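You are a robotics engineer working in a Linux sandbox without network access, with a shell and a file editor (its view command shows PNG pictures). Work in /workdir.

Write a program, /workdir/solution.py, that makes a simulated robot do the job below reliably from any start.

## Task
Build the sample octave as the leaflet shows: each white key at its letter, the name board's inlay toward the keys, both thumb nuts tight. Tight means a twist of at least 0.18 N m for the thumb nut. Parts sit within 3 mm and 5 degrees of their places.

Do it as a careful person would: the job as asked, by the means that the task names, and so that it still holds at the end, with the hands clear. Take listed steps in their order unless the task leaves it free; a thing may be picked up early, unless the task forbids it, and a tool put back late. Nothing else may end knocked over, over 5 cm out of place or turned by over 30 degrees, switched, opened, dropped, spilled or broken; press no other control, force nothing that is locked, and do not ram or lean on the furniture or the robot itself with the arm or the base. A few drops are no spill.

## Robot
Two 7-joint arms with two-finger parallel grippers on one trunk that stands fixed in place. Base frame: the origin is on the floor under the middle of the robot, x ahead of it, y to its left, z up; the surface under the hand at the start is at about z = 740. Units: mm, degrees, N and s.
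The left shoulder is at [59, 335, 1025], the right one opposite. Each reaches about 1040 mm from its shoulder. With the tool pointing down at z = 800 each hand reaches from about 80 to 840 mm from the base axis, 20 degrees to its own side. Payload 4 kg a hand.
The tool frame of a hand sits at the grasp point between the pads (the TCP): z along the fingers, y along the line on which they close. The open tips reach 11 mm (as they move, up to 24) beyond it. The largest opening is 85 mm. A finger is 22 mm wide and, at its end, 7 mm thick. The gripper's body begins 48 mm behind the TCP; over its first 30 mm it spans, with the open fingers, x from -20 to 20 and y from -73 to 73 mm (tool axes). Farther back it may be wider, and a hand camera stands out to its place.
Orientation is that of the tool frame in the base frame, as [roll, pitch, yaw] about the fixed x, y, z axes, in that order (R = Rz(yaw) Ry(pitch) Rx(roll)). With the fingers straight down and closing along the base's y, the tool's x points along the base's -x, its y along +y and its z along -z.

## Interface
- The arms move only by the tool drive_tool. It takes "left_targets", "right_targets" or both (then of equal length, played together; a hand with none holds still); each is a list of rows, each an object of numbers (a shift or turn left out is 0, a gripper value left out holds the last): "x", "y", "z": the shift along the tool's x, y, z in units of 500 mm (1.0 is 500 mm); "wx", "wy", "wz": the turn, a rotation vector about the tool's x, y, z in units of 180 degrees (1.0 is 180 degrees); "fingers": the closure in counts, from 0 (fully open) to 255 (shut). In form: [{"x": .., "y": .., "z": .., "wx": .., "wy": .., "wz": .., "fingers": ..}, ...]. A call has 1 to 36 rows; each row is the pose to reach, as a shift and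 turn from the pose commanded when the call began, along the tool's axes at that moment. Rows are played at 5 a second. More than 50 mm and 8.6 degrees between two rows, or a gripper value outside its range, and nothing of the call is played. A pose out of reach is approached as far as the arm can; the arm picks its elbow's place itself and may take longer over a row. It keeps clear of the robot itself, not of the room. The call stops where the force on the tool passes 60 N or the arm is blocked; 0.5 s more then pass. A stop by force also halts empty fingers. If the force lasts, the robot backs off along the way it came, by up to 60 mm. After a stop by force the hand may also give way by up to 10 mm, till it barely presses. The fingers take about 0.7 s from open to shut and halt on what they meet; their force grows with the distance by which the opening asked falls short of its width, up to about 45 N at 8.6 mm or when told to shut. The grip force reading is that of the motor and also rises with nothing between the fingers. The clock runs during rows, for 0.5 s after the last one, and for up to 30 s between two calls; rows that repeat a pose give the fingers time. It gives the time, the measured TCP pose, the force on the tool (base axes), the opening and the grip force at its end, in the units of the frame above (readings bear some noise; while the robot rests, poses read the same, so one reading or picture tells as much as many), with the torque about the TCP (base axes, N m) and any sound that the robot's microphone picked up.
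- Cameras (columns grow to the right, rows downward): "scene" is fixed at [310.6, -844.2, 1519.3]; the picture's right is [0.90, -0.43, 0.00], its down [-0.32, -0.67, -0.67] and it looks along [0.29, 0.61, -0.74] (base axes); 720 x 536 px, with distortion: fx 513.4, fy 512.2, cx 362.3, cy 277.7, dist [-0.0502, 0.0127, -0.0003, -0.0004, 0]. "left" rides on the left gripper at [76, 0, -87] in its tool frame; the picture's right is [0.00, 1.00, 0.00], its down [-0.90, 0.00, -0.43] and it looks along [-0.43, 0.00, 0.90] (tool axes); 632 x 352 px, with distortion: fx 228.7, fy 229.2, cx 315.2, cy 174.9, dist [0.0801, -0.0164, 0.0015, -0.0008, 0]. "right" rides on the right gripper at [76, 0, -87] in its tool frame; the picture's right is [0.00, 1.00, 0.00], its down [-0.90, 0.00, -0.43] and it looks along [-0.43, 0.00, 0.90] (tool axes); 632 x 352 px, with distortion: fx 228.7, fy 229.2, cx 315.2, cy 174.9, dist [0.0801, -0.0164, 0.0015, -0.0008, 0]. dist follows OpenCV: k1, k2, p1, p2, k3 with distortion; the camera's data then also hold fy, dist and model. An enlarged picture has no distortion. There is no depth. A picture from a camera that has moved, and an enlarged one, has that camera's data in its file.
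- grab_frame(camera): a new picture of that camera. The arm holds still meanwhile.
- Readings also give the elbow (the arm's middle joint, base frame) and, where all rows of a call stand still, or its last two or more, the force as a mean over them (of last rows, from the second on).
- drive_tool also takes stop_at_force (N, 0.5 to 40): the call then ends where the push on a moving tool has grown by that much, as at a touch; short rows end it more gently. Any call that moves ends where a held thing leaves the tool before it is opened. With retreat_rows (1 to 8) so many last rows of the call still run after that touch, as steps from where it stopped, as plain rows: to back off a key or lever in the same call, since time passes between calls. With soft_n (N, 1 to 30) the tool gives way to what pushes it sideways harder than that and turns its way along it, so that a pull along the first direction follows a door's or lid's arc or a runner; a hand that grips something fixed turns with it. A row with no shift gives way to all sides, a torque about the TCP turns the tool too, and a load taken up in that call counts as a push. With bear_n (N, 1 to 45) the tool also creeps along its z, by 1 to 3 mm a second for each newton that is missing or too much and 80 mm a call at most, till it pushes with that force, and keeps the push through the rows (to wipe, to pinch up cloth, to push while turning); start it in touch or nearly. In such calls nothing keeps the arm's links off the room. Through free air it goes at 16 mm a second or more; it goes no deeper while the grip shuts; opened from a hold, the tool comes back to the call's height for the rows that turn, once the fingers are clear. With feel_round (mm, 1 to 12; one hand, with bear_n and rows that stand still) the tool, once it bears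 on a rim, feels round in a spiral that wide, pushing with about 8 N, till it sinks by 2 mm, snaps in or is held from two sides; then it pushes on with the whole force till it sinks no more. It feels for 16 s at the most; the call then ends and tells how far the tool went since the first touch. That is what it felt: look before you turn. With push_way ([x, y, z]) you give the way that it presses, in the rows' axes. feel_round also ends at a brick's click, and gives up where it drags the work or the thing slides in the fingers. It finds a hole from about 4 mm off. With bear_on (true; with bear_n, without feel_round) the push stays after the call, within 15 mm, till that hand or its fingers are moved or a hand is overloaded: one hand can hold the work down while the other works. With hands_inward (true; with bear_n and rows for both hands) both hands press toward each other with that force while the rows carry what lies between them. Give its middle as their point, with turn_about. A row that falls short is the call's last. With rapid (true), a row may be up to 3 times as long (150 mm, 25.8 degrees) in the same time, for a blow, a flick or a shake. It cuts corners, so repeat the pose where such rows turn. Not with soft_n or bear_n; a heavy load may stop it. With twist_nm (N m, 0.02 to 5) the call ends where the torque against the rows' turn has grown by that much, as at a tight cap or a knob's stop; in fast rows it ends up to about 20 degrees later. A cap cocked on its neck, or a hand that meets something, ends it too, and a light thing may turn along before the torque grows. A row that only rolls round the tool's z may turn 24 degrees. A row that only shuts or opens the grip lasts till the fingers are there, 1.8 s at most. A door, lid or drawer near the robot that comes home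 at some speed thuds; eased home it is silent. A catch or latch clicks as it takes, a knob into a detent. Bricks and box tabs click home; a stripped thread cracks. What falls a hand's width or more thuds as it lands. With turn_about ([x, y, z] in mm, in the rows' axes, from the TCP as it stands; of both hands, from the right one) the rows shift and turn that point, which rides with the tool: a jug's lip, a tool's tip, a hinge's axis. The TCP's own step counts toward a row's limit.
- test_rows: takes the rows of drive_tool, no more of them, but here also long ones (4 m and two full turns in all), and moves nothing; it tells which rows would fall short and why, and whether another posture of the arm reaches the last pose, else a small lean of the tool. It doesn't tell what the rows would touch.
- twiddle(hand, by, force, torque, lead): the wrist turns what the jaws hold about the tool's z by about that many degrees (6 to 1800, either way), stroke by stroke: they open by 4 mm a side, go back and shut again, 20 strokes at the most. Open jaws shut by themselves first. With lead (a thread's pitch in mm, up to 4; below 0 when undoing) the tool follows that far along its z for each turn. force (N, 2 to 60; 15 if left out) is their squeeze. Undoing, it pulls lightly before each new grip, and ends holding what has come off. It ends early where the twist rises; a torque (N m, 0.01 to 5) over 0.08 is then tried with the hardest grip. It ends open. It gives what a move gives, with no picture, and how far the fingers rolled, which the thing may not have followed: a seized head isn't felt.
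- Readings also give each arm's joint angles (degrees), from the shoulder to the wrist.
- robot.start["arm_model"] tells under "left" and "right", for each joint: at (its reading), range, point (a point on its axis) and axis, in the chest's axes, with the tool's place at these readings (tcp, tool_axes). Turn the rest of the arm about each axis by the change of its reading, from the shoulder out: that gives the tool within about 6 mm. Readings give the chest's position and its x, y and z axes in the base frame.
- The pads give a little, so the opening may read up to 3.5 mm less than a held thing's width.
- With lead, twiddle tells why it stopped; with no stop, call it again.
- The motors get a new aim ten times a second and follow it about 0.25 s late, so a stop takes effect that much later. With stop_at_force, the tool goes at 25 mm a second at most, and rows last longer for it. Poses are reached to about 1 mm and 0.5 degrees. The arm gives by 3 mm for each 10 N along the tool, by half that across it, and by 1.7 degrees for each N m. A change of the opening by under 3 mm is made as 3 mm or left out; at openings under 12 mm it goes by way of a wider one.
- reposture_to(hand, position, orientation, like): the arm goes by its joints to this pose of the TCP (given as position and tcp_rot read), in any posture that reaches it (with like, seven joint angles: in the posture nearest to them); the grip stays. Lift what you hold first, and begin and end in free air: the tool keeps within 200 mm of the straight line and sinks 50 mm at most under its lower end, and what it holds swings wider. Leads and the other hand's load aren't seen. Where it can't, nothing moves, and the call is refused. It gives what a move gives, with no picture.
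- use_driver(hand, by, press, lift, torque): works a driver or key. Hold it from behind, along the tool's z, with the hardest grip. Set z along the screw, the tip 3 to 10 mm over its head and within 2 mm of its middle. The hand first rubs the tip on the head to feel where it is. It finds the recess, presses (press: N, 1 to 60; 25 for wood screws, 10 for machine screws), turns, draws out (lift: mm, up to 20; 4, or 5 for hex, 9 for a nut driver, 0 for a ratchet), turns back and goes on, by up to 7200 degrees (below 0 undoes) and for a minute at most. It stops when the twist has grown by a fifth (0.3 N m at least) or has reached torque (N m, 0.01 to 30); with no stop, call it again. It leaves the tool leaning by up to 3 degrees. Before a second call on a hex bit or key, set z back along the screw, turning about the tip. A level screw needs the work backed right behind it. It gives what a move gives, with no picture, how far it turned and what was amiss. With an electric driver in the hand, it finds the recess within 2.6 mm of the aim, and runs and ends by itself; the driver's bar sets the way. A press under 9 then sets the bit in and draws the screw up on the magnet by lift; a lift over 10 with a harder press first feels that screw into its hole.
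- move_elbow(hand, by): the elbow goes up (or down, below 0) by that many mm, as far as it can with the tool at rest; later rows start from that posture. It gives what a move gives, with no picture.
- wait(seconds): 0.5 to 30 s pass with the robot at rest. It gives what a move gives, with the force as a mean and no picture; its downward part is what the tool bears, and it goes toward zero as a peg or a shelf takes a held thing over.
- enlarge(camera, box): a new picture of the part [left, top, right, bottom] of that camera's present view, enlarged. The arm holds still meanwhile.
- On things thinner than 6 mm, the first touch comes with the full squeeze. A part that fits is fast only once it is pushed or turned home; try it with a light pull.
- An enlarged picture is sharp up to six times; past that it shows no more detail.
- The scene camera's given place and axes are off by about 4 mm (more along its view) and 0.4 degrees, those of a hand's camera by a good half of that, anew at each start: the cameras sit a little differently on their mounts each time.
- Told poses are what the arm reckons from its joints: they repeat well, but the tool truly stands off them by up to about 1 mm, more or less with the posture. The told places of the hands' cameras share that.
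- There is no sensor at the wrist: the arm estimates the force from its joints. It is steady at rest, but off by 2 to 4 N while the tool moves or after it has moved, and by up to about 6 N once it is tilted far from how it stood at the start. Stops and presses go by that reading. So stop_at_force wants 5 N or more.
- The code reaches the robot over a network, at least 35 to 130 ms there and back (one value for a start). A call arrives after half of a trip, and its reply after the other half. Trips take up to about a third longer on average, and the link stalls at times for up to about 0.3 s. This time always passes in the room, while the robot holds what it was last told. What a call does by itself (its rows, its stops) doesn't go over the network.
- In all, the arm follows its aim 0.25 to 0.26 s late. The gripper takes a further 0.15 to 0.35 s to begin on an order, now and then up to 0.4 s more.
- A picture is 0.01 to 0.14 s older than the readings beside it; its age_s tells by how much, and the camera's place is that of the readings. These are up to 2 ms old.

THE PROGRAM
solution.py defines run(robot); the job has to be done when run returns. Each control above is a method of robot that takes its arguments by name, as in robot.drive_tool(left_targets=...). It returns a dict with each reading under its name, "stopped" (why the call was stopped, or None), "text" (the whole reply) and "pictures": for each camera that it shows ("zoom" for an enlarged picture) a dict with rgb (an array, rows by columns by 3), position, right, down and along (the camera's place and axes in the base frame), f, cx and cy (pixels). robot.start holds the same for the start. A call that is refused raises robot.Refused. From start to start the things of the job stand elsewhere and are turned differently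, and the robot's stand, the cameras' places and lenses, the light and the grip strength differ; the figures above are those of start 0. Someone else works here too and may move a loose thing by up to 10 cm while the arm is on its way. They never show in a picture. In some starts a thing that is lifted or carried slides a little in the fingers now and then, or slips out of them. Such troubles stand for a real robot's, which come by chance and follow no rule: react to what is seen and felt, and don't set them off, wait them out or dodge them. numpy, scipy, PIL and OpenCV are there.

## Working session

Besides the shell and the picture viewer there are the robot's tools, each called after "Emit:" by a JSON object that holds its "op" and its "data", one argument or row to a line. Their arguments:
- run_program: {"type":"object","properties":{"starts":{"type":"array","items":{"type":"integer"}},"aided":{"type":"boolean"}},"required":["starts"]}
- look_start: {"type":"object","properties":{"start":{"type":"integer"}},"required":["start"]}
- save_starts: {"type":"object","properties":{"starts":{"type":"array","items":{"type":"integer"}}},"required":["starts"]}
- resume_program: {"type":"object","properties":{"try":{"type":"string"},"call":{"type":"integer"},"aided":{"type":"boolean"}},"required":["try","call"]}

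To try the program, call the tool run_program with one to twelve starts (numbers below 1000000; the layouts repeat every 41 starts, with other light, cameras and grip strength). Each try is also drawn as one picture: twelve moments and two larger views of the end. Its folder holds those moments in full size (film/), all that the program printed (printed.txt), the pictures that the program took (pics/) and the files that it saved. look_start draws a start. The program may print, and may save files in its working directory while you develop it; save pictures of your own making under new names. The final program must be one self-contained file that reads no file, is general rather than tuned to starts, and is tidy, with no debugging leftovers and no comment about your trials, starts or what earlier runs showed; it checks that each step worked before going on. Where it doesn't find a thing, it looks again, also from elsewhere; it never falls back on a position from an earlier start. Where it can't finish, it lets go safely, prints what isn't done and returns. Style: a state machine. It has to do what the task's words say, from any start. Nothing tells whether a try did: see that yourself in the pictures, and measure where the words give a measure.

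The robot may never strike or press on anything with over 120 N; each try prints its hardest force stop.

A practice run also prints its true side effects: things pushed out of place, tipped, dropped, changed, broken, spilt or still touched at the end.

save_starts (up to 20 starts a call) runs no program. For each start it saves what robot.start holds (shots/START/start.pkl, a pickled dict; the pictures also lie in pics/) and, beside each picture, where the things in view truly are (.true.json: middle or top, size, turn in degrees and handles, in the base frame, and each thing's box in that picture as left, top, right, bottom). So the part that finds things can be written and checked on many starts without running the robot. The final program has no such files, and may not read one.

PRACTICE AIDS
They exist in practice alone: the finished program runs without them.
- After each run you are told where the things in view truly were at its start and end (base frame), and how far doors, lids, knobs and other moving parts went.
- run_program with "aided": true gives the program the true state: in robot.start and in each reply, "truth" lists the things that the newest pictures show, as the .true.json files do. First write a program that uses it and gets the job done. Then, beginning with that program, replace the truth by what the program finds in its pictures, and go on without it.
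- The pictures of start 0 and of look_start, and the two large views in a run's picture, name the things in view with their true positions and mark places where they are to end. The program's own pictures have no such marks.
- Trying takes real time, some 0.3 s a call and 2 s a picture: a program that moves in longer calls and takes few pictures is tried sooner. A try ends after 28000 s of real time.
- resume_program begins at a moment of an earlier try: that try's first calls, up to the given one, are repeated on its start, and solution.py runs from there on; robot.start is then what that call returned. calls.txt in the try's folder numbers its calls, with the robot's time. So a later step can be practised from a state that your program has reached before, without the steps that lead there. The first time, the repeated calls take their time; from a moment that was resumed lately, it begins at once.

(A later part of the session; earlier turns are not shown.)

```bash
cd /workdir; ls; wc -l src/*; cat src/a_head.py src/b_geometry.py src/c_parts.py
```

```text
__pycache__
build.sh
dev
pics
res.sh
runs
shots
solution.py
src
start0
   19 src/a_head.py
  155 src/b_geometry.py
  235 src/c_parts.py
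  271 src/d_vision.py
  267 src/e_chart.py
  114 src/f_bench.py
  183 src/g_arms.py
  260 src/h_plan.py
  408 src/i_job.py
 1912 total
"""Builds the sample octave: keys, stop rail, thumb nuts, key blocks, key slip and name board.

Every part is modelled by a few convex solids. The same models serve to find the parts in the
pictures of the hand cameras, to fit their poses by their edges and to keep the hands clear of
them. A state machine takes the parts in the leaflet's order. Units are mm, degrees and N.
"""
import itertools
from collections import namedtuple
from enum import Enum, auto
from functools import lru_cache

import cv2
import numpy as np
from scipy.optimize import linear_sum_assignment
from scipy.spatial.transform import Rotation

TABLE = 740.0
HANDS = ("left", "right")
SIDE = {"left": 1, "right": -1}


# ---------------------------------------------------------------------------------- geometry

def pose(position=(0, 0, 0), turn=(0, 0, 0)):
    """The 4 x 4 pose with this position and this rotation vector."""
    matrix = np.eye(4)
    matrix[:3, :3] = Rotation.from_rotvec(turn, degrees=True).as_matrix()
    matrix[:3, 3] = position
    return matrix


def upright(x, y, z, yaw=0.0):
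    return pose((x, y, z), (0, 0, yaw))


def inverse(matrix):
    return np.linalg.inv(matrix)


def moved(matrix, points):
    return np.asarray(points) @ matrix[:3, :3].T + matrix[:3, 3]


def raised(matrix, height):
    return pose((0, 0, height)) @ matrix


def turn_of(matrix):
    return Rotation.from_matrix(matrix[:3, :3]).as_rotvec(degrees=True)


def yaw_of(matrix):
    return np.degrees(np.arctan2(matrix[1, 0], matrix[0, 0]))


def wrapped(angle):
    return (angle + 180) % 360 - 180


def unit(vectors):
    return vectors / (np.linalg.norm(vectors, axis=-1, keepdims=True) + 1e-12)


Solid = namedtuple("Solid", "lower upper paint")


def box(x0, x1, y0, y1, z0, z1, paint, z_far=None, taper=(0, 0)):
    """A box whose top may rise to z_far at x1, and be drawn in at the front and the sides."""
    z_far = z1 if z_far is None else z_far
    front, side = taper
    lower = [(x0, y0, z0), (x1, y0, z0), (x1, y1, z0), (x0, y1, z0)]
    upper = [(x0 + front, y0 + side, z1), (x1, y0 + side, z_far),
             (x1, y1 - side, z_far), (x0 + front, y1 - side, z1)]
    return Solid(np.array(lower, float), np.array(upper, float), paint)


def cylinder(x, y, radius, z0, z1, paint, sides=12):
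    angles = np.arange(sides) * 2 * np.pi / sides
    ring = np.stack([x + radius * np.cos(angles), y + radius * np.sin(angles), 0 * angles], 1)
    return Solid(ring + (0, 0, z0), ring + (0, 0, z1), paint)


class Shape:
    """A union of convex solids, with stations along its edges for matching in pictures."""

    FACES = 14

    def __init__(self, solids):
        self.solids = solids
        self.paints = np.array([PAINTS.index(solid.paint) for solid in solids])
        corners = [np.vstack([solid.lower, solid.upper]) for solid in solids]
        self.low = np.array([points.min(0) for points in corners])
        self.high = np.array([points.max(0) for points in corners])
        self.middle = (self.low.min(0) + self.high.max(0)) / 2
        self.size = self.high.max(0) - self.low.min(0)
        self.is_round = abs(self.size[0] - self.size[1]) < 1
        self.normals = np.zeros((len(solids), self.FACES, 3))
        self.offsets = np.ones((len(solids), self.FACES))
        stations = []
        for index, (lower, upper, paint) in enumerate(solids):
            after = np.roll(np.arange(len(lower)), -1)
            sides = unit(np.cross(lower[after] - lower, upper - lower))
            top = unit(np.cross(upper[1] - upper[0], upper[2] - upper[1]))
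            bottom = -unit(np.cross(lower[1] - lower[0], lower[2] - lower[1]))
            normals = np.vstack([sides, top, bottom])
            self.normals[index, :len(normals)] = normals
            self.offsets[index, :len(normals)] = (normals * np.vstack([lower, upper[0], lower[0]])).sum(1)
            if paint == "unknown":
                continue
            for this, other in enumerate(after):
                for start, end, face in ((lower[this], lower[other], bottom),
                                         (upper[this], upper[other], top),
                                         (lower[other], upper[other], sides[other])):
                    length = np.linalg.norm(end - start)
                    count = int(0.6 * length ** 0.7 + 0.4)
                    for share in (np.arange(count) + 0.7) / (count + 0.4):
                        stations.append([start + share * (end - start), (end - start) / length,
                                         sides[this], face])
        self.stations = np.array(stations).reshape(-1, 4, 3)

    def top(self, spot):
        """The height of the shape over a spot, or within a fingertip's breadth of it."""
        return self.high[((self.low[:, :2] < spot + 5) & (self.high[:, :2] > spot - 5)).all(1), 2].max(initial=0)

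    def cast(self, origin, rays):
        """The distance to the first hit of each ray, and the paint and the normal there."""
        distance = np.full(len(rays), np.inf)
        paint, normal = np.zeros(len(rays), int), np.zeros((len(rays), 3))
        middle = (self.low + self.high) / 2 - origin
        miss = (middle ** 2).sum(1) - (rays @ middle.T) ** 2
        ray, solid = np.nonzero(miss < ((self.high - self.low) ** 2).sum(1) / 4)
        slope = np.einsum("nfk,nk->nf", self.normals[solid], rays[ray]) + 1e-12
        crossing = (self.offsets - self.normals @ origin)[solid] / slope
        entries = np.where(slope < 0, crossing, -np.inf)
        face, entry = entries.argmax(1), entries.max(1)
        hit = np.flatnonzero((entry > 0) & (entry < np.where(slope > 0, crossing, np.inf).min(1)))
        hit = hit[np.argsort(-entry[hit])]
        distance[ray[hit]] = entry[hit]
        paint[ray[hit]] = self.paints[solid[hit]]
        normal[ray[hit]] = self.normals[solid[hit], face[hit]]
        return distance, paint, normal


class Body:
    """A shape at a pose."""

    def __init__(self, shape, where):
        self.shape, self.pose = shape, where

    def boxes(self):
        """A row for each solid: its middle, its half sizes and its three axes."""
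        low, high = self.shape.low, self.shape.high
        rows = np.empty((len(low), 5, 3))
        rows[:, 0] = moved(self.pose, (low + high) / 2)
        rows[:, 1] = (high - low) / 2
        rows[:, 2:] = self.pose[:3, :3].T
        return rows


def clearance(these, those, enough=12.0):
    """The least gap between two sets of boxes, by their separating axes."""
    spread = [np.einsum("na,nak->nk", rows[:, 1], abs(rows[:, 2:])) for rows in (these, those)]
    apart = abs(these[:, None, 0] - those[None, :, 0]) - spread[0][:, None] - spread[1][None]
    first, second = np.nonzero(apart.max(2) < enough)
    if not len(first):
        return enough
    a, b = these[first], those[second]
    crossed = np.cross(a[:, 2:, None], b[:, None, 2:]).reshape(-1, 9, 3)
    crossed[np.linalg.norm(crossed, axis=2) < 1e-3] = (0, 0, 1)
    axes = np.concatenate([a[:, 2:], b[:, 2:], unit(crossed)], 1)
    gaps = abs(np.einsum("nak,nk->na", axes, a[:, 0] - b[:, 0]))
    for rows in (a, b):
        gaps -= np.einsum("nab,nb->na", abs(axes @ rows[:, 2:].transpose(0, 2, 1)), rows[:, 1])
    return min(gaps.max(1).min(), enough)


# ------------------------------------------------------------------------------------- parts
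# The frame's x runs from the key fronts to the back, its y to the left, its z up from the table.
# A loose part's x runs along it, the jaws close along its y, and its z starts at its underside.

COLOURS = {
    "unknown": (0, 0, 0), "table": (85, 112, 92), "white": (239, 238, 226),
    "wood": (212, 193, 150), "black": (46, 46, 42), "red": (140, 40, 40),
    "brass": (205, 160, 50), "brown": (118, 83, 63), "felt": (40, 100, 72), "hole": (60, 42, 30),
    "rubber": (46, 46, 42),
}
PAINTS = list(COLOURS)
LETTERS = "CDEFGAB"
NATURAL_SLOTS = dict(zip(LETTERS, (0, 2, 4, 5, 7, 9, 11)))
SHARP_SLOTS = (1, 3, 6, 8, 10)
HEAD_PITCH = 23.5
DECK, KEY_SEAT, POST_TOP, STUD_TOP = 14.0, 34.0, 64.0, 87.0
RAIL_HEIGHT, STAND_FLOOR = 15.3, 8.0
SLIP_X, BLOCK_X, NATURAL_PIN, SHARP_PIN, POST_X, FLANK_Y = -7.6, 88.5, 180.0, 198.0, 271.8, 102.8


def slot_y(slot):
    """Five key tails share the width of C to E, seven that of F to B."""
    if slot < 5:
        return 3.5 * HEAD_PITCH - (slot + 0.5) * 3 * HEAD_PITCH / 5
    return 0.5 * HEAD_PITCH - (slot - 4.5) * 4 * HEAD_PITCH / 7


def head_y(letter):
    return (3 - LETTERS.index(letter)) * HEAD_PITCH


def head_offset(letter):
    return head_y(letter) - slot_y(NATURAL_SLOTS[letter])


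def frame_shape():
    solids = [box(-19.6, 356.6, -124.3, 124.3, 2, DECK, "brown"),
              box(8.3, 87.8, -82.7, 82.7, DECK, 19.7, "wood"),
              box(169.9, 207.8, -82.7, 82.7, DECK, 31.5, "wood"),
              box(301.3, 354.7, -87.8, 87.8, DECK, 30.7, "wood"),
              box(305.7, 329.5, -83.3, 83.3, 30.7, KEY_SEAT, "felt"),
              box(330.5, 354.7, -87.8, 87.8, 30.7, 30.9, "white")]
    pins = [(NATURAL_PIN, slot_y(slot), 24.2, head_y(letter), 9.5) for letter, slot in NATURAL_SLOTS.items()]
    pins += [(SHARP_PIN, slot_y(slot), 72.2, slot_y(slot), 6.4) for slot in SHARP_SLOTS]
    for x, y, front_x, front_y, radius in pins:
        solids += [cylinder(x, y, 5.4, 31.5, KEY_SEAT, "red"),
                   cylinder(x, y, 2, KEY_SEAT, 71.5, "unknown", 6),
                   cylinder(front_x, front_y, radius, 19.7, 23.8, "felt"),
                   cylinder(front_x, front_y, 2, 23.8, 44, "unknown", 6)]
    for side in (1, -1):
        solids += [cylinder(POST_X, side * FLANK_Y, 7.8, DECK, POST_TOP, "brass"),
                   cylinder(POST_X, side * FLANK_Y, 3, POST_TOP, STUD_TOP, "unknown", 6),
                   cylinder(42, side * FLANK_Y, 3.4, DECK, 28.7, "wood"),
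                   cylinder(122, side * FLANK_Y, 3.4, DECK, 28.7, "wood"),
                   cylinder(SLIP_X, side * 89.7, 2, DECK, 28.7, "unknown", 6)]
    return Shape(solids)


def key_stick(front, back):
    """The wooden part of a key, whose origin lies under the mortise for the balance pin."""
    return [box(front, back, -6.1, 6.1, 0, 24.2, "wood"),
            box(-14, 22, -6.1, 6.1, 24.2, 30.3, "wood"),
            box(-4.7, 4.7, -3.2, 3.2, 30.3, 30.4, "red")]


def natural_shape(head=0.0):
    """A white key whose head lies `head` to the left of its tail."""
    return Shape(key_stick(-129, 151.7) + [
        box(-176, -129, head - 11.2, head + 11.2, 0, 24.2, "wood"),
        box(-177.7, -129, head - 11.2, head + 11.2, 24.2, 25.7, "white"),
        box(-129, -28.1, -6.1, 6.1, 24.2, 25.7, "white")])


def sharp_shape():
    return Shape(key_stick(-47, 133.8) + [
        box(-144.1, -47, -6.1, 6.1, 0, 11.6, "wood"),
        box(-144.1, -47, -6.1, 6.1, 11.6, 24.2, "black"),
        box(-144.1, -48, -5.5, 5.5, 24.2, 37, "black", taper=(7.2, 0.9))])


def block_shape(inward):
    """A key block whose groove opens to the side `inward` of its y."""
    wall = sorted((-inward * 18.2, inward * 11.3))
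    cheek = sorted((inward * 18.2, inward * 11.3))
    return Shape([box(-88.4, 15.5, -18.2, 18.2, 0, 50.3, "black", 67.1),
                  box(15.5, 44, -18.2, 18.2, 0, 67.1, "black", 87.6),
                  box(44, 88.4, *wall, 0, 87.6, "black"),
                  box(44, 65, *cheek, 0, 87.6, "black"),
                  box(65, 75, *cheek, 0, 47, "black"),
                  box(75, 88.4, *cheek, 0, 87.6, "black")])


def rail_shape():
    return Shape([box(-117.7, 117.7, -9, 9, 0, RAIL_HEIGHT, "wood"), box(-84, 84, -8, 8, -0.1, 0, "red")]
                 + [cylinder(x, 0, 3.4, -0.1, RAIL_HEIGHT + 0.1, "hole") for x in (-FLANK_Y, FLANK_Y)])


def nut_shape():
    return Shape([cylinder(0, 0, 7, 0, 5, "brass"), cylinder(0, 0, 14, 5, 15, "brass"),
                  cylinder(0, 0, 3.1, -0.1, 15.1, "hole")])


def slip_shape():
    return Shape([box(-121.2, 121.2, -6.2, 6.2, 0, 34, "black")])


def board_shape():
    """The name board, with a strip of felt under it and its inlay on the side of its y."""
    diamond = np.array([(15, 3.8, 25), (0, 3.8, 17.5), (-15, 3.8, 25), (0, 3.8, 32.5)])
    return Shape([box(-90.5, 90.5, -3.8, 3.8, 2.5, 44, "brown"), box(-82, 82, -3.4, 3.4, 0, 2.5, "red"),
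                  Solid(diamond, diamond + (0, 0.1, 0), "brass")])


def stand_shape():
    return Shape([box(-40, 40, 5, 18, 0, 19.2, "wood"), box(-40, 40, -18, -5, 0, 19.2, "wood"),
                  box(-40, 40, -5, 5, 0, STAND_FLOOR, "wood")])


def placed(shape, where):
    """The solids of a shape that stands at `where`."""
    return [Solid(moved(where, lower), moved(where, upper), paint) for lower, upper, paint in shape.solids]


def lowest(shape, where):
    return min(np.vstack([lower, upper])[:, 2].min() for lower, upper, _ in placed(shape, where))


def fingertip(opening):
    """How far the fingertips reach beyond the TCP at this opening."""
    return float(np.interp(opening, (0, 25, 45, 65, 85), (24.5, 23.5, 21.2, 17.2, 11)))


@lru_cache(maxsize=None)
def hand_shape(opening):
    """The gripper, its camera and the wrist in the tool frame, at an opening in whole mm."""
    tip, half = fingertip(opening), opening / 2
    solids = [box(-38, 38, -38, 38, -310, -78, "unknown"),
              box(-21, 21, -45, 45, -80, -48, "unknown"),
              box(-52, -30, -25, 25, -117, -77, "unknown"),
              box(30, 97, -21, 21, -125, -72, "unknown"),
              box(-46, 85, -46, 46, -175, -125, "unknown")]
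    pad = ((11, 36), (-11, 36), (-11, 3.6), (-8.5, 0), (8.5, 0), (11, 3.6))
    links = ((8, 38, 10, 6.5, 13), (35, 50, 14, 0, 32), (50, 63, 20, 0, 41))
    for side in (1, -1):
        faces = sorted((side * half, side * (half + 6.5)))
        solids.append(Solid(*(np.array([(x, y, tip - back) for x, back in pad]) for y in faces), "rubber"))
        for near, far, width, inner, outer in links:
            span = sorted((side * (half + inner), side * min(half + outer, 74)))
            solids.append(box(-width, width, *span, tip - far, tip - near, "unknown"))
        span = sorted((side * 30, side * min(55 + half / 2, 74)))
        solids.append(box(-20, 20, *span, -95, tip - 63, "unknown"))
    return Shape(solids)


# spots: where to grip along the part. levels: the heights that the fingertips may reach down to,
# each with the most tilt at which the pads still hold it. Both come in the order of preference.
# give: how far keys may yield to a finger.
Kind = namedtuple("Kind", "name width spots levels give")
NATURAL = Kind("white key", 12.2, (-42, -65, -90, 40, 75), ((4.7, 56), (12.7, 24), (17.2, 8)), 0)
SHARP = Kind("sharp", 11, (-62, -85, -28, 40, 75), ((26, 0), (17.2, 16), (4.7, 56)), 0)
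RAIL = Kind("stop rail", 18, (25, -25, 50, -50), ((2.8, 56),), 0)
NUT = Kind("thumb nut", 27, (0,), ((3.3, 56),), 0)
BLOCK = Kind("key block", 36.6, (22, 2, -18), ((41, 56), (51, 24)), 0)
SLIP = Kind("key slip", 12.6, (30, -30, 55, -55), ((26, 16), (12, 56)), 10)
BOARD = Kind("name board", 7.6, (15, -15, 40, -40), ((22, 56),), 0)
FRAME = Kind("frame", 38, (0, 40, -40), ((18.5, 56),), 0)


# The turns that a fall may leave a part in, each with the width and the spots of a grip on it.
# Long parts roll about their length; the nut turns about its y.
FALLS = {NATURAL: dict.fromkeys((90, -90), (25, (-42, 40, -65, 75))),
         SHARP: dict.fromkeys((90, -90), (24.2, (-28, 40, 75))),
         RAIL: {90: (17, RAIL.spots), 180: (18, RAIL.spots)},
         NUT: {90: (27, (2.5,)), 180: (27, (2.2, -2.2))},
         BLOCK: dict.fromkeys((90, -90), (62, (-22,))),
         SLIP: {90: (34, SLIP.spots)},
         BOARD: {90: (44, (*BOARD.spots, 65, -65)), 180: (7.6, BOARD.spots)}}

# own: the pose of the upright part's axes in those of the lie.
Lie = namedtuple("Lie", "turn kind shape own")


@lru_cache(maxsize=None)
def lies(kind, shape):
    """The ways that a part may lie, by their turns; each is like a part of another kind that stands upright."""
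    found = {0: Lie(0, kind, shape, np.eye(4))}
    for turn, (width, spots) in FALLS.get(kind, {}).items():
        own = pose(turn=(0, turn, 0) if kind is NUT else (turn, 0, 0)) @ pose((0, 0, -width / 2))
        own = raised(own, -lowest(shape, own))
        fallen = Kind(f"fallen {kind.name}", width, spots, ((1, 56),), 0)
        found[turn] = Lie(turn, fallen, Shape(placed(shape, own)), own)
    return found


class Part(Body):
    """A part of the kit, with the poses in the frame's axes that are right for it."""

    def __init__(self, name, kind, shape, seats):
        super().__init__(shape, None)
        self.name, self.seats, self.lies = name, seats, lies(kind, shape)
        self.turn, self.kind, self.shape, self.own = self.lies[0]
        self.is_nut = kind is NUT
        self.tries = 0

    def lay(self, turn):
        self.turn, self.kind, self.shape, self.own = self.lies[turn]

    def better_lie(self):
        """The lie of a fallen part that is a quarter turn nearer to upright."""
        return self.lies[self.turn - 90 * np.sign(self.turn)]


def kit():
    """The parts in the order of the leaflet."""

    def naturals(letters):
        return [Part(f"key {letter}", NATURAL, natural_shape(head_offset(letter)),
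                     [upright(NATURAL_PIN, slot_y(NATURAL_SLOTS[letter]), KEY_SEAT)]) for letter in letters]

    def sharps(slots):
        return [Part(f"sharp {SHARP_SLOTS.index(slot) + 1}", SHARP, sharp,
                     [upright(SHARP_PIN, slot_y(slot), KEY_SEAT)]) for slot in slots]

    sharp, nut = sharp_shape(), nut_shape()
    return [*naturals("CDE"), *sharps(SHARP_SLOTS[:2]), *naturals("FGAB"), *sharps(SHARP_SLOTS[2:]),
            Part("stop rail", RAIL, rail_shape(), [upright(POST_X, 0, POST_TOP, yaw) for yaw in (90, -90)]),
            *(Part(f"{hand} thumb nut", NUT, nut,
                   [upright(POST_X, SIDE[hand] * FLANK_Y, POST_TOP + RAIL_HEIGHT, yaw) for yaw in range(0, 360, 45)])
              for hand in HANDS),
            *(Part(f"{name} key block", BLOCK, block_shape(-side), [upright(BLOCK_X, side * FLANK_Y, DECK)])
              for name, side in (("bass", 1), ("treble", -1))),
            Part("key slip", SLIP, slip_shape(), [upright(SLIP_X, 0, DECK, yaw) for yaw in (90, -90)]),
            Part("name board", BOARD, board_shape(), [upright(BLOCK_X + 70, 0, DECK + 48, 90)])]
```

```bash
cd /workdir; cat src/h_plan.py src/g_arms.py
```

```text
# ---------------------------------------------------------------------------------- planning

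HOVER, SAG, UNKNOWN_HEIGHT = 62.0, 10.0, 85.0
MEETING, BACK_OFF = (540, 0, 950), 80.0
TILTS = (0, 8, -8, 16, -16, 24, -24, 32, -32, 40, -40, 48, 56)

# tool: the pose of the TCP in the part's axes. seat: the target in the frame's axes, or None
# for a place on the table. release: how far above the target the fingers have to let go.
# drawn: whether the part slides there on the table. onward: for a fallen part, whose target is
# in the air, the transfer from there to the table, in the axes of its better lie.
Grip = namedtuple("Grip", "hand tool opening cost")
Transfer = namedtuple("Transfer", "part grip target seat release drawn onward", defaults=(None, 0, False, None))


def hand_boxes(tool, opening):
    return Body(hand_shape(round(opening)), tool).boxes()


@lru_cache(maxsize=None)
def grips(kind, shape, spots=None):
    """Every grip that a part offers, the surest first."""
    axes = upright(NATURAL_PIN + 8.85, 0, 0, 90) if kind is FRAME else np.eye(4)
    own, found = Body(shape, np.eye(4)).boxes(), []
    for (rank, x), (shallow, (level, most_tilt)) in itertools.product(enumerate(spots or kind.spots), enumerate(kind.levels)):
        top = shape.top(moved(axes, (x, 0, 0))[:2])
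        for yaw, tilt in itertools.product(range(0, 360, 45 if shape.is_round else 180), TILTS):
            corner = 10 * np.clip(tilt / 24, -1, 1)
            tool = axes @ pose((x, 0, level)) @ attitude(yaw, tilt) @ pose((corner, 0, -fingertip(kind.width)))
            if abs(tilt) <= most_tilt and top > level + 6.5 and clearance(hand_boxes(tool, 85), own) > 0:
                end_hidden = kind in (RAIL, BLOCK, SLIP, BOARD) and (x > 0) != (yaw == 0)
                cost = 3 * rank + abs(tilt) / 3 + (tilt < 0) + 2 * shallow + 9 * end_hidden
                found += [Grip(hand, tool, kind.width + spare, cost + extra)
                          for hand in HANDS for spare, extra in ((14, 0), (8, 2), (5, 7))]
    return sorted(found, key=lambda grip: grip.cost)


def in_reach(grip, where):
    return all(reaches(grip.hand, raised(where @ grip.tool, height)) for height in (0, HOVER + 15))


def strain(grip, where):
    """How awkward the grip is for its arm, as a cost."""
    tool = where @ grip.tool
    return span_of(grip.hand, tool) / 150 + abs(heading(grip.hand, tool)[1]) / 40


def can_grip(grip, where, obstacles):
    """Whether the hand can come down on the part at that pose with its fingers open."""
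    return in_reach(grip, where) and all(
        clearance(hand_boxes(raised(where @ grip.tool, height), grip.opening), obstacles) > 1.5
        for height in (0, 25, 50))


def release_height(part, grip, target, obstacles):
    """How far above its seat the part must be let go for the fingers to stay clear, or None."""
    if not in_reach(grip, target) or part.kind is NUT and abs(grip.tool[2, 2]) < 0.999:
        return None
    for height in (0, 3, 6, 9.2, 10.5):
        boxes = hand_boxes(raised(target @ grip.tool, height + part.kind.give), part.kind.width + 2)
        if clearance(boxes, obstacles) > 0.5:
            return height
    return None


def backed_off(tool):
    return tool @ pose((0, 0, -BACK_OFF))


def tumbles(nut, grip):
    """The ways for one hand to turn a fallen nut by leaning over: its target, and the grip from then on."""
    for spin in range(0, 360, 45):
        tool = nut.better_lie().own @ upright(0, 0, 0, spin) @ inverse(nut.own) @ grip.tool
        if abs(tool[2, 1]) < 0.01 and tool[2, 2] < -0.55 and lowest(hand_shape(nut.kind.width), tool) > 0.5:
            yield raised(nut.pose, HOVER), grip._replace(tool=tool)


def hand_overs(part, grip):
    """The ways to turn a long fallen part by handing it over: its target, and the other hand's grip."""
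    better = part.better_lie()

    def can_meet(hand, tool):
        return tool[2, 2] < -0.3 and reaches(hand, tool) and reaches(hand, backed_off(tool))

    for pitch, yaw in itertools.product((0, 15, -15, 30, -30), (0, 180)):
        turned = (pose(MEETING, (0, pitch, 0)) @ pose(turn=(45 * SIDE[grip.hand], 0, 0))
                  @ upright(0, 0, 0, yaw) @ pose(-better.shape.middle))
        target = turned @ better.own @ inverse(part.own)
        if not can_meet(grip.hand, target @ grip.tool):
            continue
        first = hand_boxes(target @ grip.tool, grip.opening)
        for second in grips(better.kind, better.shape):
            tool = turned @ second.tool
            if (second.hand != grip.hand and second.cost < 20 and can_meet(second.hand, tool)
                    and clearance(hand_boxes(tool, second.opening), first) > 8):
                yield target, second


def quarter_turn(part, grip):
    """The best way to turn a fallen part towards upright from this grip, or None."""
    return next((tumbles if part.is_nut else hand_overs)(part, grip), None)


class Planner:
    """Finds the next transfer that brings a part nearer to its seat."""

    def __init__(self, bench):
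        self.bench = bench

    def picks(self, part, *without):
        obstacles = self.bench.boxes(part, *without)
        return [grip for grip in grips(part.kind, part.shape) if can_grip(grip, part.pose, obstacles)]

    def fittings(self, part, choice):
        """The transfers onto the frame that these grips allow, the best first."""
        obstacles, rated = self.bench.boxes(part), []
        for grip, seat in itertools.product(choice, part.seats):
            target = self.bench.frame.pose @ seat
            release = release_height(part, grip, target, obstacles)
            if release is not None:
                turn = heading(grip.hand, target @ grip.tool)[0] - heading(grip.hand, part.pose @ grip.tool)[0]
                cost = grip.cost + release / 2 + abs(turn) / 60 + strain(grip, part.pose) + strain(grip, target)
                rated.append((cost, Transfer(part, grip, target, seat, release)))
        return [transfer for _, transfer in sorted(rated, key=lambda item: item[0])]

    def free_places(self, body, yaws, obstacles):
        """Places on the table with room for the body, the nearest first."""
        berth = 20 + body.shape.high[:, 2].max() / 3
        places = [upright(x, y, TABLE, yaw) for x in range(260, 760, 40) for y in range(-720, 721, 40) for yaw in yaws]
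        for place in sorted(places, key=lambda place: np.linalg.norm((place - body.pose)[:3, 3])):
            there = Body(body.shape, place)
            if self.bench.has_room(there) and clearance(there.boxes(), obstacles, 60) > berth:
                yield place

    def set_down(self, part, choice, yaws, suits=None, turned=None):
        """A transfer of the part, or of its `turned` body, with one of these grips to a place that suits."""
        obstacles = self.bench.boxes(part)
        for place in self.free_places(turned or part, yaws, obstacles):
            grip = next((grip for grip in choice if can_grip(grip, place, obstacles)), None)
            if grip is not None and (suits is None or suits(place)):
                return Transfer(part, grip, place)
        return None

    def next_transfer(self, part):
        choice = self.picks(part)
        if not choice:
            return self.make_way(part) or self.draw_out(part)
        if part.turn:
            return self.righting(part, choice)
        direct = self.fittings(part, choice)
        if direct and direct[0].grip.cost < 14:
            return direct[0]
        sure = [grip for grip in grips(part.kind, part.shape) if grip.cost < 8]
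        wanted = [transfer.grip for transfer in self.fittings(part, sure)]
        return self.by_way_of_table(part, choice, wanted) or (direct[0] if direct else None)

    def righting(self, part, choice):
        """Turns a fallen part a quarter turn towards upright, or first takes it where that can be done."""
        choice = sorted(choice, key=lambda grip: grip.cost + strain(grip, part.pose))
        for grip in itertools.islice((grip for grip in choice if quarter_turn(part, grip)), 6):
            target, second = quarter_turn(part, grip)
            yaws = yaw_of(target @ grip.tool) - yaw_of(second.tool) + np.array([0, 45, -45, 90, -90])
            onward = self.set_down(part, [second], yaws, turned=Body(part.better_lie().shape, target))
            if onward:
                return Transfer(part, grip, target, onward=onward)
        wanted = (grip for grip in grips(part.kind, part.shape) if quarter_turn(part, grip))
        return self.by_way_of_table(part, choice, wanted)

    def by_way_of_table(self, part, choice, wanted):
        """Sets the part down where it can be taken anew with one of the grips that are wanted."""
        obstacles, wanted = self.bench.boxes(part), list(itertools.islice(wanted, 60))
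        own, final = yaw_of(part.pose), yaw_of(self.bench.frame.pose @ part.seats[0])
        return self.set_down(part, choice[:90], (own, final, final + 90, final - 90, final + 180),
                             lambda place: any(can_grip(grip, place, obstacles) for grip in wanted))

    def make_way(self, part):
        """Moves aside the loose part that keeps the hand from this one, or else one of its huddle."""
        others = [other for other in self.bench.loose() if other is not part]
        others.sort(key=lambda other: clearance(other.boxes(), part.boxes(), 150))
        huddle = [other for other in others if clearance(other.boxes(), part.boxes(), 150) < 80]
        for movers in [[other] for other in others[:4]] + [huddle]:
            for wanted in self.picks(part, *movers)[:1]:
                needed = hand_boxes(part.pose @ wanted.tool, wanted.opening)
                transfer = next(filter(None, (self.aside(other, needed) for other in movers)), None)
                if transfer:
                    return transfer
        return None

    def draw_out(self, part):
        """Slides a part that can't be lifted where it lies: by an end, or askew if it is too far out."""
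        others, everything = self.bench.boxes(part, self.bench.stand), self.bench.boxes()
        least_gap = min(3, clearance(part.boxes(), others) - 1)
        plain = grips(part.kind, part.shape)
        ends, tips = (grips(part.kind, part.shape, tuple(part.shape.middle[0] + (part.shape.size[0] / 2 - inset) * side
                                                         for side in (-1, 1))) for inset in (22, -2))
        for skew, grip in itertools.chain(itertools.product([0], plain + ends + tips),
                                          itertools.product((15, -15, 25, -25, 35, -35, 45, -45), plain + ends)):
            swing = pose(grip.tool[:3, 3]) @ upright(0, 0, 0, skew) @ pose(-grip.tool[:3, 3])
            askew = grip._replace(tool=swing @ grip.tool, opening=85 if skew else grip.opening + 12)
            if not can_grip(askew, part.pose, everything):
                continue
            inward = -unit(shoulder_to_wrist(grip.hand, part.pose @ askew.tool) * (1, 1, 0))
            for direction in (inward, np.sign(grip.tool[0, 3]) * part.pose[:3, 0]):
                for distance in range(0, 250, 25):
                    target = pose(distance * direction) @ part.pose @ swing
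                    stages = [Body(part.shape, stage).boxes() for stage in (target, target @ swing)]
                    if clearance(np.vstack(stages), others) < least_gap or not in_reach(askew, target @ inverse(swing)):
                        break
                    if any(can_grip(second, target, others) for second in plain if second.cost < 16):
                        return Transfer(part, askew, target, drawn=True)
        return None

    def aside(self, part, needed):
        """A transfer that takes the part well clear of the boxes that are needed."""
        own = yaw_of(part.pose)
        return self.set_down(part, self.picks(part)[:90], (own, own + 90, own - 90),
                             lambda place: clearance(Body(part.shape, place).boxes(), needed, 30) > 25)

    def frame_transfer(self):
        """Draws the frame near enough for upright hands to reach all over it; None if it is."""
        frame = self.bench.frame
        nuts = [part.pose[1, 3] - frame.pose[1, 3] for part in self.bench.loose() if part.kind is NUT]
        turner = "left" if sum(nuts) > 0 else "right"
        needs = [(turner, (POST_X, side * FLANK_Y, 125)) for side in (1, -1) if nuts]
        needs += [(hand, (NATURAL_PIN - 20, -75 * SIDE[hand], 125)) for hand in HANDS]
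        for distance in range(0, 300, 10):
            if all(span_of(hand, pose(moved(frame.pose, point) - (distance, 0, 0)) @ attitude(0)) < 692
                   for hand, point in needs):
                break
        if distance < 30:
            return None
        obstacles, options = self.bench.boxes(frame, *self.bench.leaflets), []
        for aside in sorted(range(-40, 41, 8), key=abs):
            sweep_boxes = np.vstack([Body(frame.shape, pose((-distance * k / 8, aside * k / 8, 0)) @ frame.pose).boxes()[:1]
                                     for k in range(1, 9)])
            options.append((clearance(sweep_boxes, obstacles), pose((-distance, aside, 0)) @ frame.pose, sweep_boxes))
        gap, target, sweep_boxes = max(options, key=lambda option: option[0])
        if gap < 2:
            return self.aside(min(self.bench.loose(), key=lambda part: clearance(part.boxes(), sweep_boxes)), sweep_boxes)
        choice = [grip for grip in self.picks(frame) if in_reach(grip, target)]
        if not choice:
            return None
        return Transfer(frame, min(choice, key=lambda grip: grip.cost + abs(heading(
            grip.hand, target @ grip.tool)[1]) / 40), target, drawn=True)

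    def route(self, hand, start, end, opening, part=None, hold=None):
        """Waypoints up and across, no higher than the hand and what it holds need."""
        obstacles = self.bench.boxes(part)
        shares = np.linspace(0, 1, 4 + int(np.linalg.norm(end[:3, 3] - start[:3, 3]) / 25
                                           + abs(heading(hand, end)[0] - heading(hand, start)[0]) / 6))
        for level in np.arange(min(start[2, 3], end[2, 3]), TABLE + 330, 12):
            above = [lifted(hand, tool, max(level - tool[2, 3], 0)) for tool in (start, end)]
            tools = between(hand, *above, shares)
            loads = [Body(part.shape, raised(tool @ inverse(hold), -SAG)) for tool in tools if part is not None]
            boxes = [hand_boxes(tool, opening) for tool in tools] + [load.boxes() for load in loads]
            if clearance(np.vstack(boxes), obstacles) > 5.5 and all(
                    load.pose[2, 3] > TABLE + UNKNOWN_HEIGHT or self.bench.has_room(load) for load in loads):
                return above
        raise Trouble("there is no free way")


# -------------------------------------------------------------------------------------- arms

UPPER_ARM, FOREARM, WRIST = 421.0, 314.0, 310.0
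LONGEST_SPAN = 724.0
CAMERA_PLACE = np.array([76.0, 0.0, -87.0])
CAMERA_AIM = unit(np.array([-0.32, 0.0, 0.95]))
WHOLE_VIEW, FAR_VIEW = (0, 0, 632, 352), (136, 20, 496, 220)
SHUT = 255


class Trouble(Exception):
    """Something didn't go as planned; the robot has to get clear and look afresh."""


def attitude(yaw, tilt=0.0, roll=0.0):
    """Fingers down and the camera towards `yaw`; with a tilt the fingers point that way, too."""
    return pose(turn=(0, 0, yaw)) @ pose(turn=(roll, 0, 0)) @ pose(turn=(0, -tilt, 0)) @ np.diag([1.0, -1, -1, 1])


def shoulder_to_wrist(hand, tool):
    return tool[:3, 3] - WRIST * tool[:3, 2] - (59, 335 * SIDE[hand], 1025)


def heading(hand, tool):
    """The yaw of the tool, counted within the range of the wrist, and its angle to the arm."""
    arm = shoulder_to_wrist(hand, tool)
    bearing = np.degrees(np.arctan2(arm[1], arm[0]))
    twist = wrapped(np.degrees(np.arctan2(tool[0, 1], -tool[1, 1])) - bearing)
    return bearing + twist, twist


def reaches(hand, tool):
    """Whether the arm gets there with its elbow up and its wrist neither straight nor wound up."""
    arm = shoulder_to_wrist(hand, tool)
    span = np.linalg.norm(arm)
    if not 300 < span < LONGEST_SPAN - 6 or arm[0] < 60 or abs(heading(hand, tool)[1]) > 152:
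        return False
    forearm = np.arcsin(arm[2] / span) - np.arccos((span ** 2 + FOREARM ** 2 - UPPER_ARM ** 2) / (2 * span * FOREARM))
    fingers = np.arctan2(tool[2, 2], tool[:2, 2] @ unit(arm[:2]))
    return 4 < np.degrees(forearm - fingers) < 108


def span_of(hand, tool):
    return np.linalg.norm(shoulder_to_wrist(hand, tool))


def drawn_in(hand, tool, span=LONGEST_SPAN):
    """The pose, drawn in towards the shoulder if an arm of that span is too short for it."""
    arm = shoulder_to_wrist(hand, tool)
    excess = np.linalg.norm(arm[:2]) - np.sqrt(max(span ** 2 - arm[2] ** 2, 0))
    return pose(-excess * unit(arm * (1, 1, 0))) @ tool if excess > 0 else tool


def lifted(hand, tool, height):
    return drawn_in(hand, raised(tool, height)) if height > 0 else tool


def between(hand, start, end, shares):
    """Poses on the straightest way within reach, turning about the vertical the way that the wrist can."""
    yaws = [heading(hand, tool)[0] for tool in (start, end)]
    leans = [pose(turn=(0, 0, -yaw)) @ tool for yaw, tool in zip(yaws, (start, end))]
    change = turn_of(inverse(leans[0]) @ leans[1])
    span = max(LONGEST_SPAN, span_of(hand, start), span_of(hand, end))
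    poses = []
    for share in shares:
        tool = pose(turn=(0, 0, yaws[0] + share * (yaws[1] - yaws[0]))) @ leans[0] @ pose(turn=share * change)
        tool[:3, 3] = start[:3, 3] + share * (end[:3, 3] - start[:3, 3])
        poses.append(drawn_in(hand, tool, span))
    return poses


def way(hand, start, end, pace):
    """A pose for each row of a move that begins and ends gently; pace 1 is the arm's fastest."""
    samples = between(hand, start, end, np.linspace(0, 1, 17))
    steps = [inverse(a) @ b for a, b in zip(samples, samples[1:])]
    longest = max(max(np.linalg.norm(step[:3, 3]) / 47, np.linalg.norm(turn_of(step)) / 8) for step in steps)
    rows = len(steps) * longest / pace
    if rows <= 1:
        return [end]
    speeds = np.r_[0.5, np.ones(int(np.ceil(rows)) - 1), 0.5]
    return between(hand, start, end, np.cumsum(speeds) / speeds.sum())


def rows_for(start, poses):
    steps = (inverse(start) @ tool for tool in poses)
    return [dict(zip(("x", "y", "z", "wx", "wy", "wz"), map(float, np.r_[step[:3, 3] / 500, turn_of(step) / 180])))
            for step in steps]


def viewpoint(hand, target, distance, yaw=0.0, roll=0.0):
    """A pose within reach from which the hand's camera looks down at the target, or None."""
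    for tilt in (18, 8, 28, -2, 38, -12, 48):
        tool = attitude(yaw, tilt, roll)
        tool[:3, 3] = target - tool[:3, :3] @ (CAMERA_PLACE + distance * CAMERA_AIM)
        if reaches(hand, tool):
            return tool
    return None


def rest_pose(hand):
    return pose((470, 520 * SIDE[hand], 1030)) @ attitude(0, 10)


class Arms:
    """The robot's controls, in poses."""

    def __init__(self, robot):
        self.robot, self.reading = robot, robot.start
        self.cameras = {hand: Camera() for hand in HANDS}

    def call(self, control, **arguments):
        try:
            self.reading = {**self.reading, **getattr(self.robot, control)(**arguments)}
        except self.robot.Refused as refusal:
            raise Trouble(f"{control} was refused: {refusal}") from None
        return self.reading

    def tool(self, hand):
        turn = Rotation.from_euler("xyz", self.reading[f"{hand}_tcp_rot"], degrees=True)
        return pose(self.reading[f"{hand}_position"], turn.as_rotvec(degrees=True))

    def opening(self, hand):
        return float(self.reading[f"{hand}_width"])

    def unfold(self, hand):
        """Brings the arm to rest in its working posture, elbow up and camera on the far side."""
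        self.call("reposture_to", hand=hand, position=rest_pose(hand)[:3, 3].tolist(), orientation=[180, -10, 0],
                  like=[-27 * SIDE[hand], 10, 0, 105, 0, 55, 0])

    def wound_up(self, hand):
        """Whether the arm has drifted from its working posture."""
        angles = self.reading[f"{hand}_joint angles"]
        return angles[1] < 0 or abs(angles[2]) > 45

    def drive(self, ways, opening=None, **options):
        """Plays the poses given for each hand; returns why that was stopped, if it was."""
        length = max(map(len, ways.values())) + 1
        ways = {hand: poses + poses[-1:] * (length - len(poses)) for hand, poses in ways.items()}
        for chunk in np.array_split(np.arange(length), 1 + length // 23):
            targets = {f"{hand}_targets": rows_for(self.tool(hand), [poses[k] for k in chunk])
                       for hand, poses in ways.items()}
            if opening is not None:
                for rows in targets.values():
                    rows[0]["fingers"] = closure(opening)
            if self.call("drive_tool", **targets, **options)["stopped"]:
                return self.reading["stopped"]
        return None

    def travel(self, routes, pace=1.0, opening=None):
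        """Takes each hand through its waypoints in free air."""
        ways = {}
        for hand, route in routes.items():
            stops = [self.tool(hand), *route]
            ways[hand] = [tool for a, b in zip(stops, stops[1:]) for tool in way(hand, a, b, pace)]
        stopped = self.drive(ways, opening)
        if stopped:
            raise Trouble(stopped)
        for hand, route in routes.items():
            miss = inverse(self.tool(hand)) @ route[-1]
            if np.linalg.norm(miss[:3, 3]) > 12 or np.linalg.norm(turn_of(miss)) > 4:
                raise Trouble(f"the {hand} arm fell short")

    def move(self, hand, *route, pace=1.0, opening=None):
        self.travel({hand: route}, pace, opening)

    def feel(self, hand, target, force):
        """Moves slowly until the target or a touch; returns how far above the target it ends."""
        self.drive({hand: way(hand, self.tool(hand), target, 0.12)}, stop_at_force=force)
        return self.tool(hand)[2, 3] - target[2, 3]

    def set_fingers(self, hand, opening):
        self.call("drive_tool", **{f"{hand}_targets": [{"fingers": closure(opening)}]})

    def look(self, hand, window=WHOLE_VIEW):
        picture = self.call("enlarge", camera=hand, box=list(window))["pictures"]["zoom"]
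        return View(picture, self.cameras[hand], Body(hand_shape(round(self.opening(hand))), self.tool(hand)))


def closure(opening):
    """The finger counts for an opening in mm."""
    return int(round(np.interp(opening, (0, 11.2, 21.2, 31.5, 45.2, 65.2, 85), (SHUT, 220, 190, 160, 120, 60, 0))))
```

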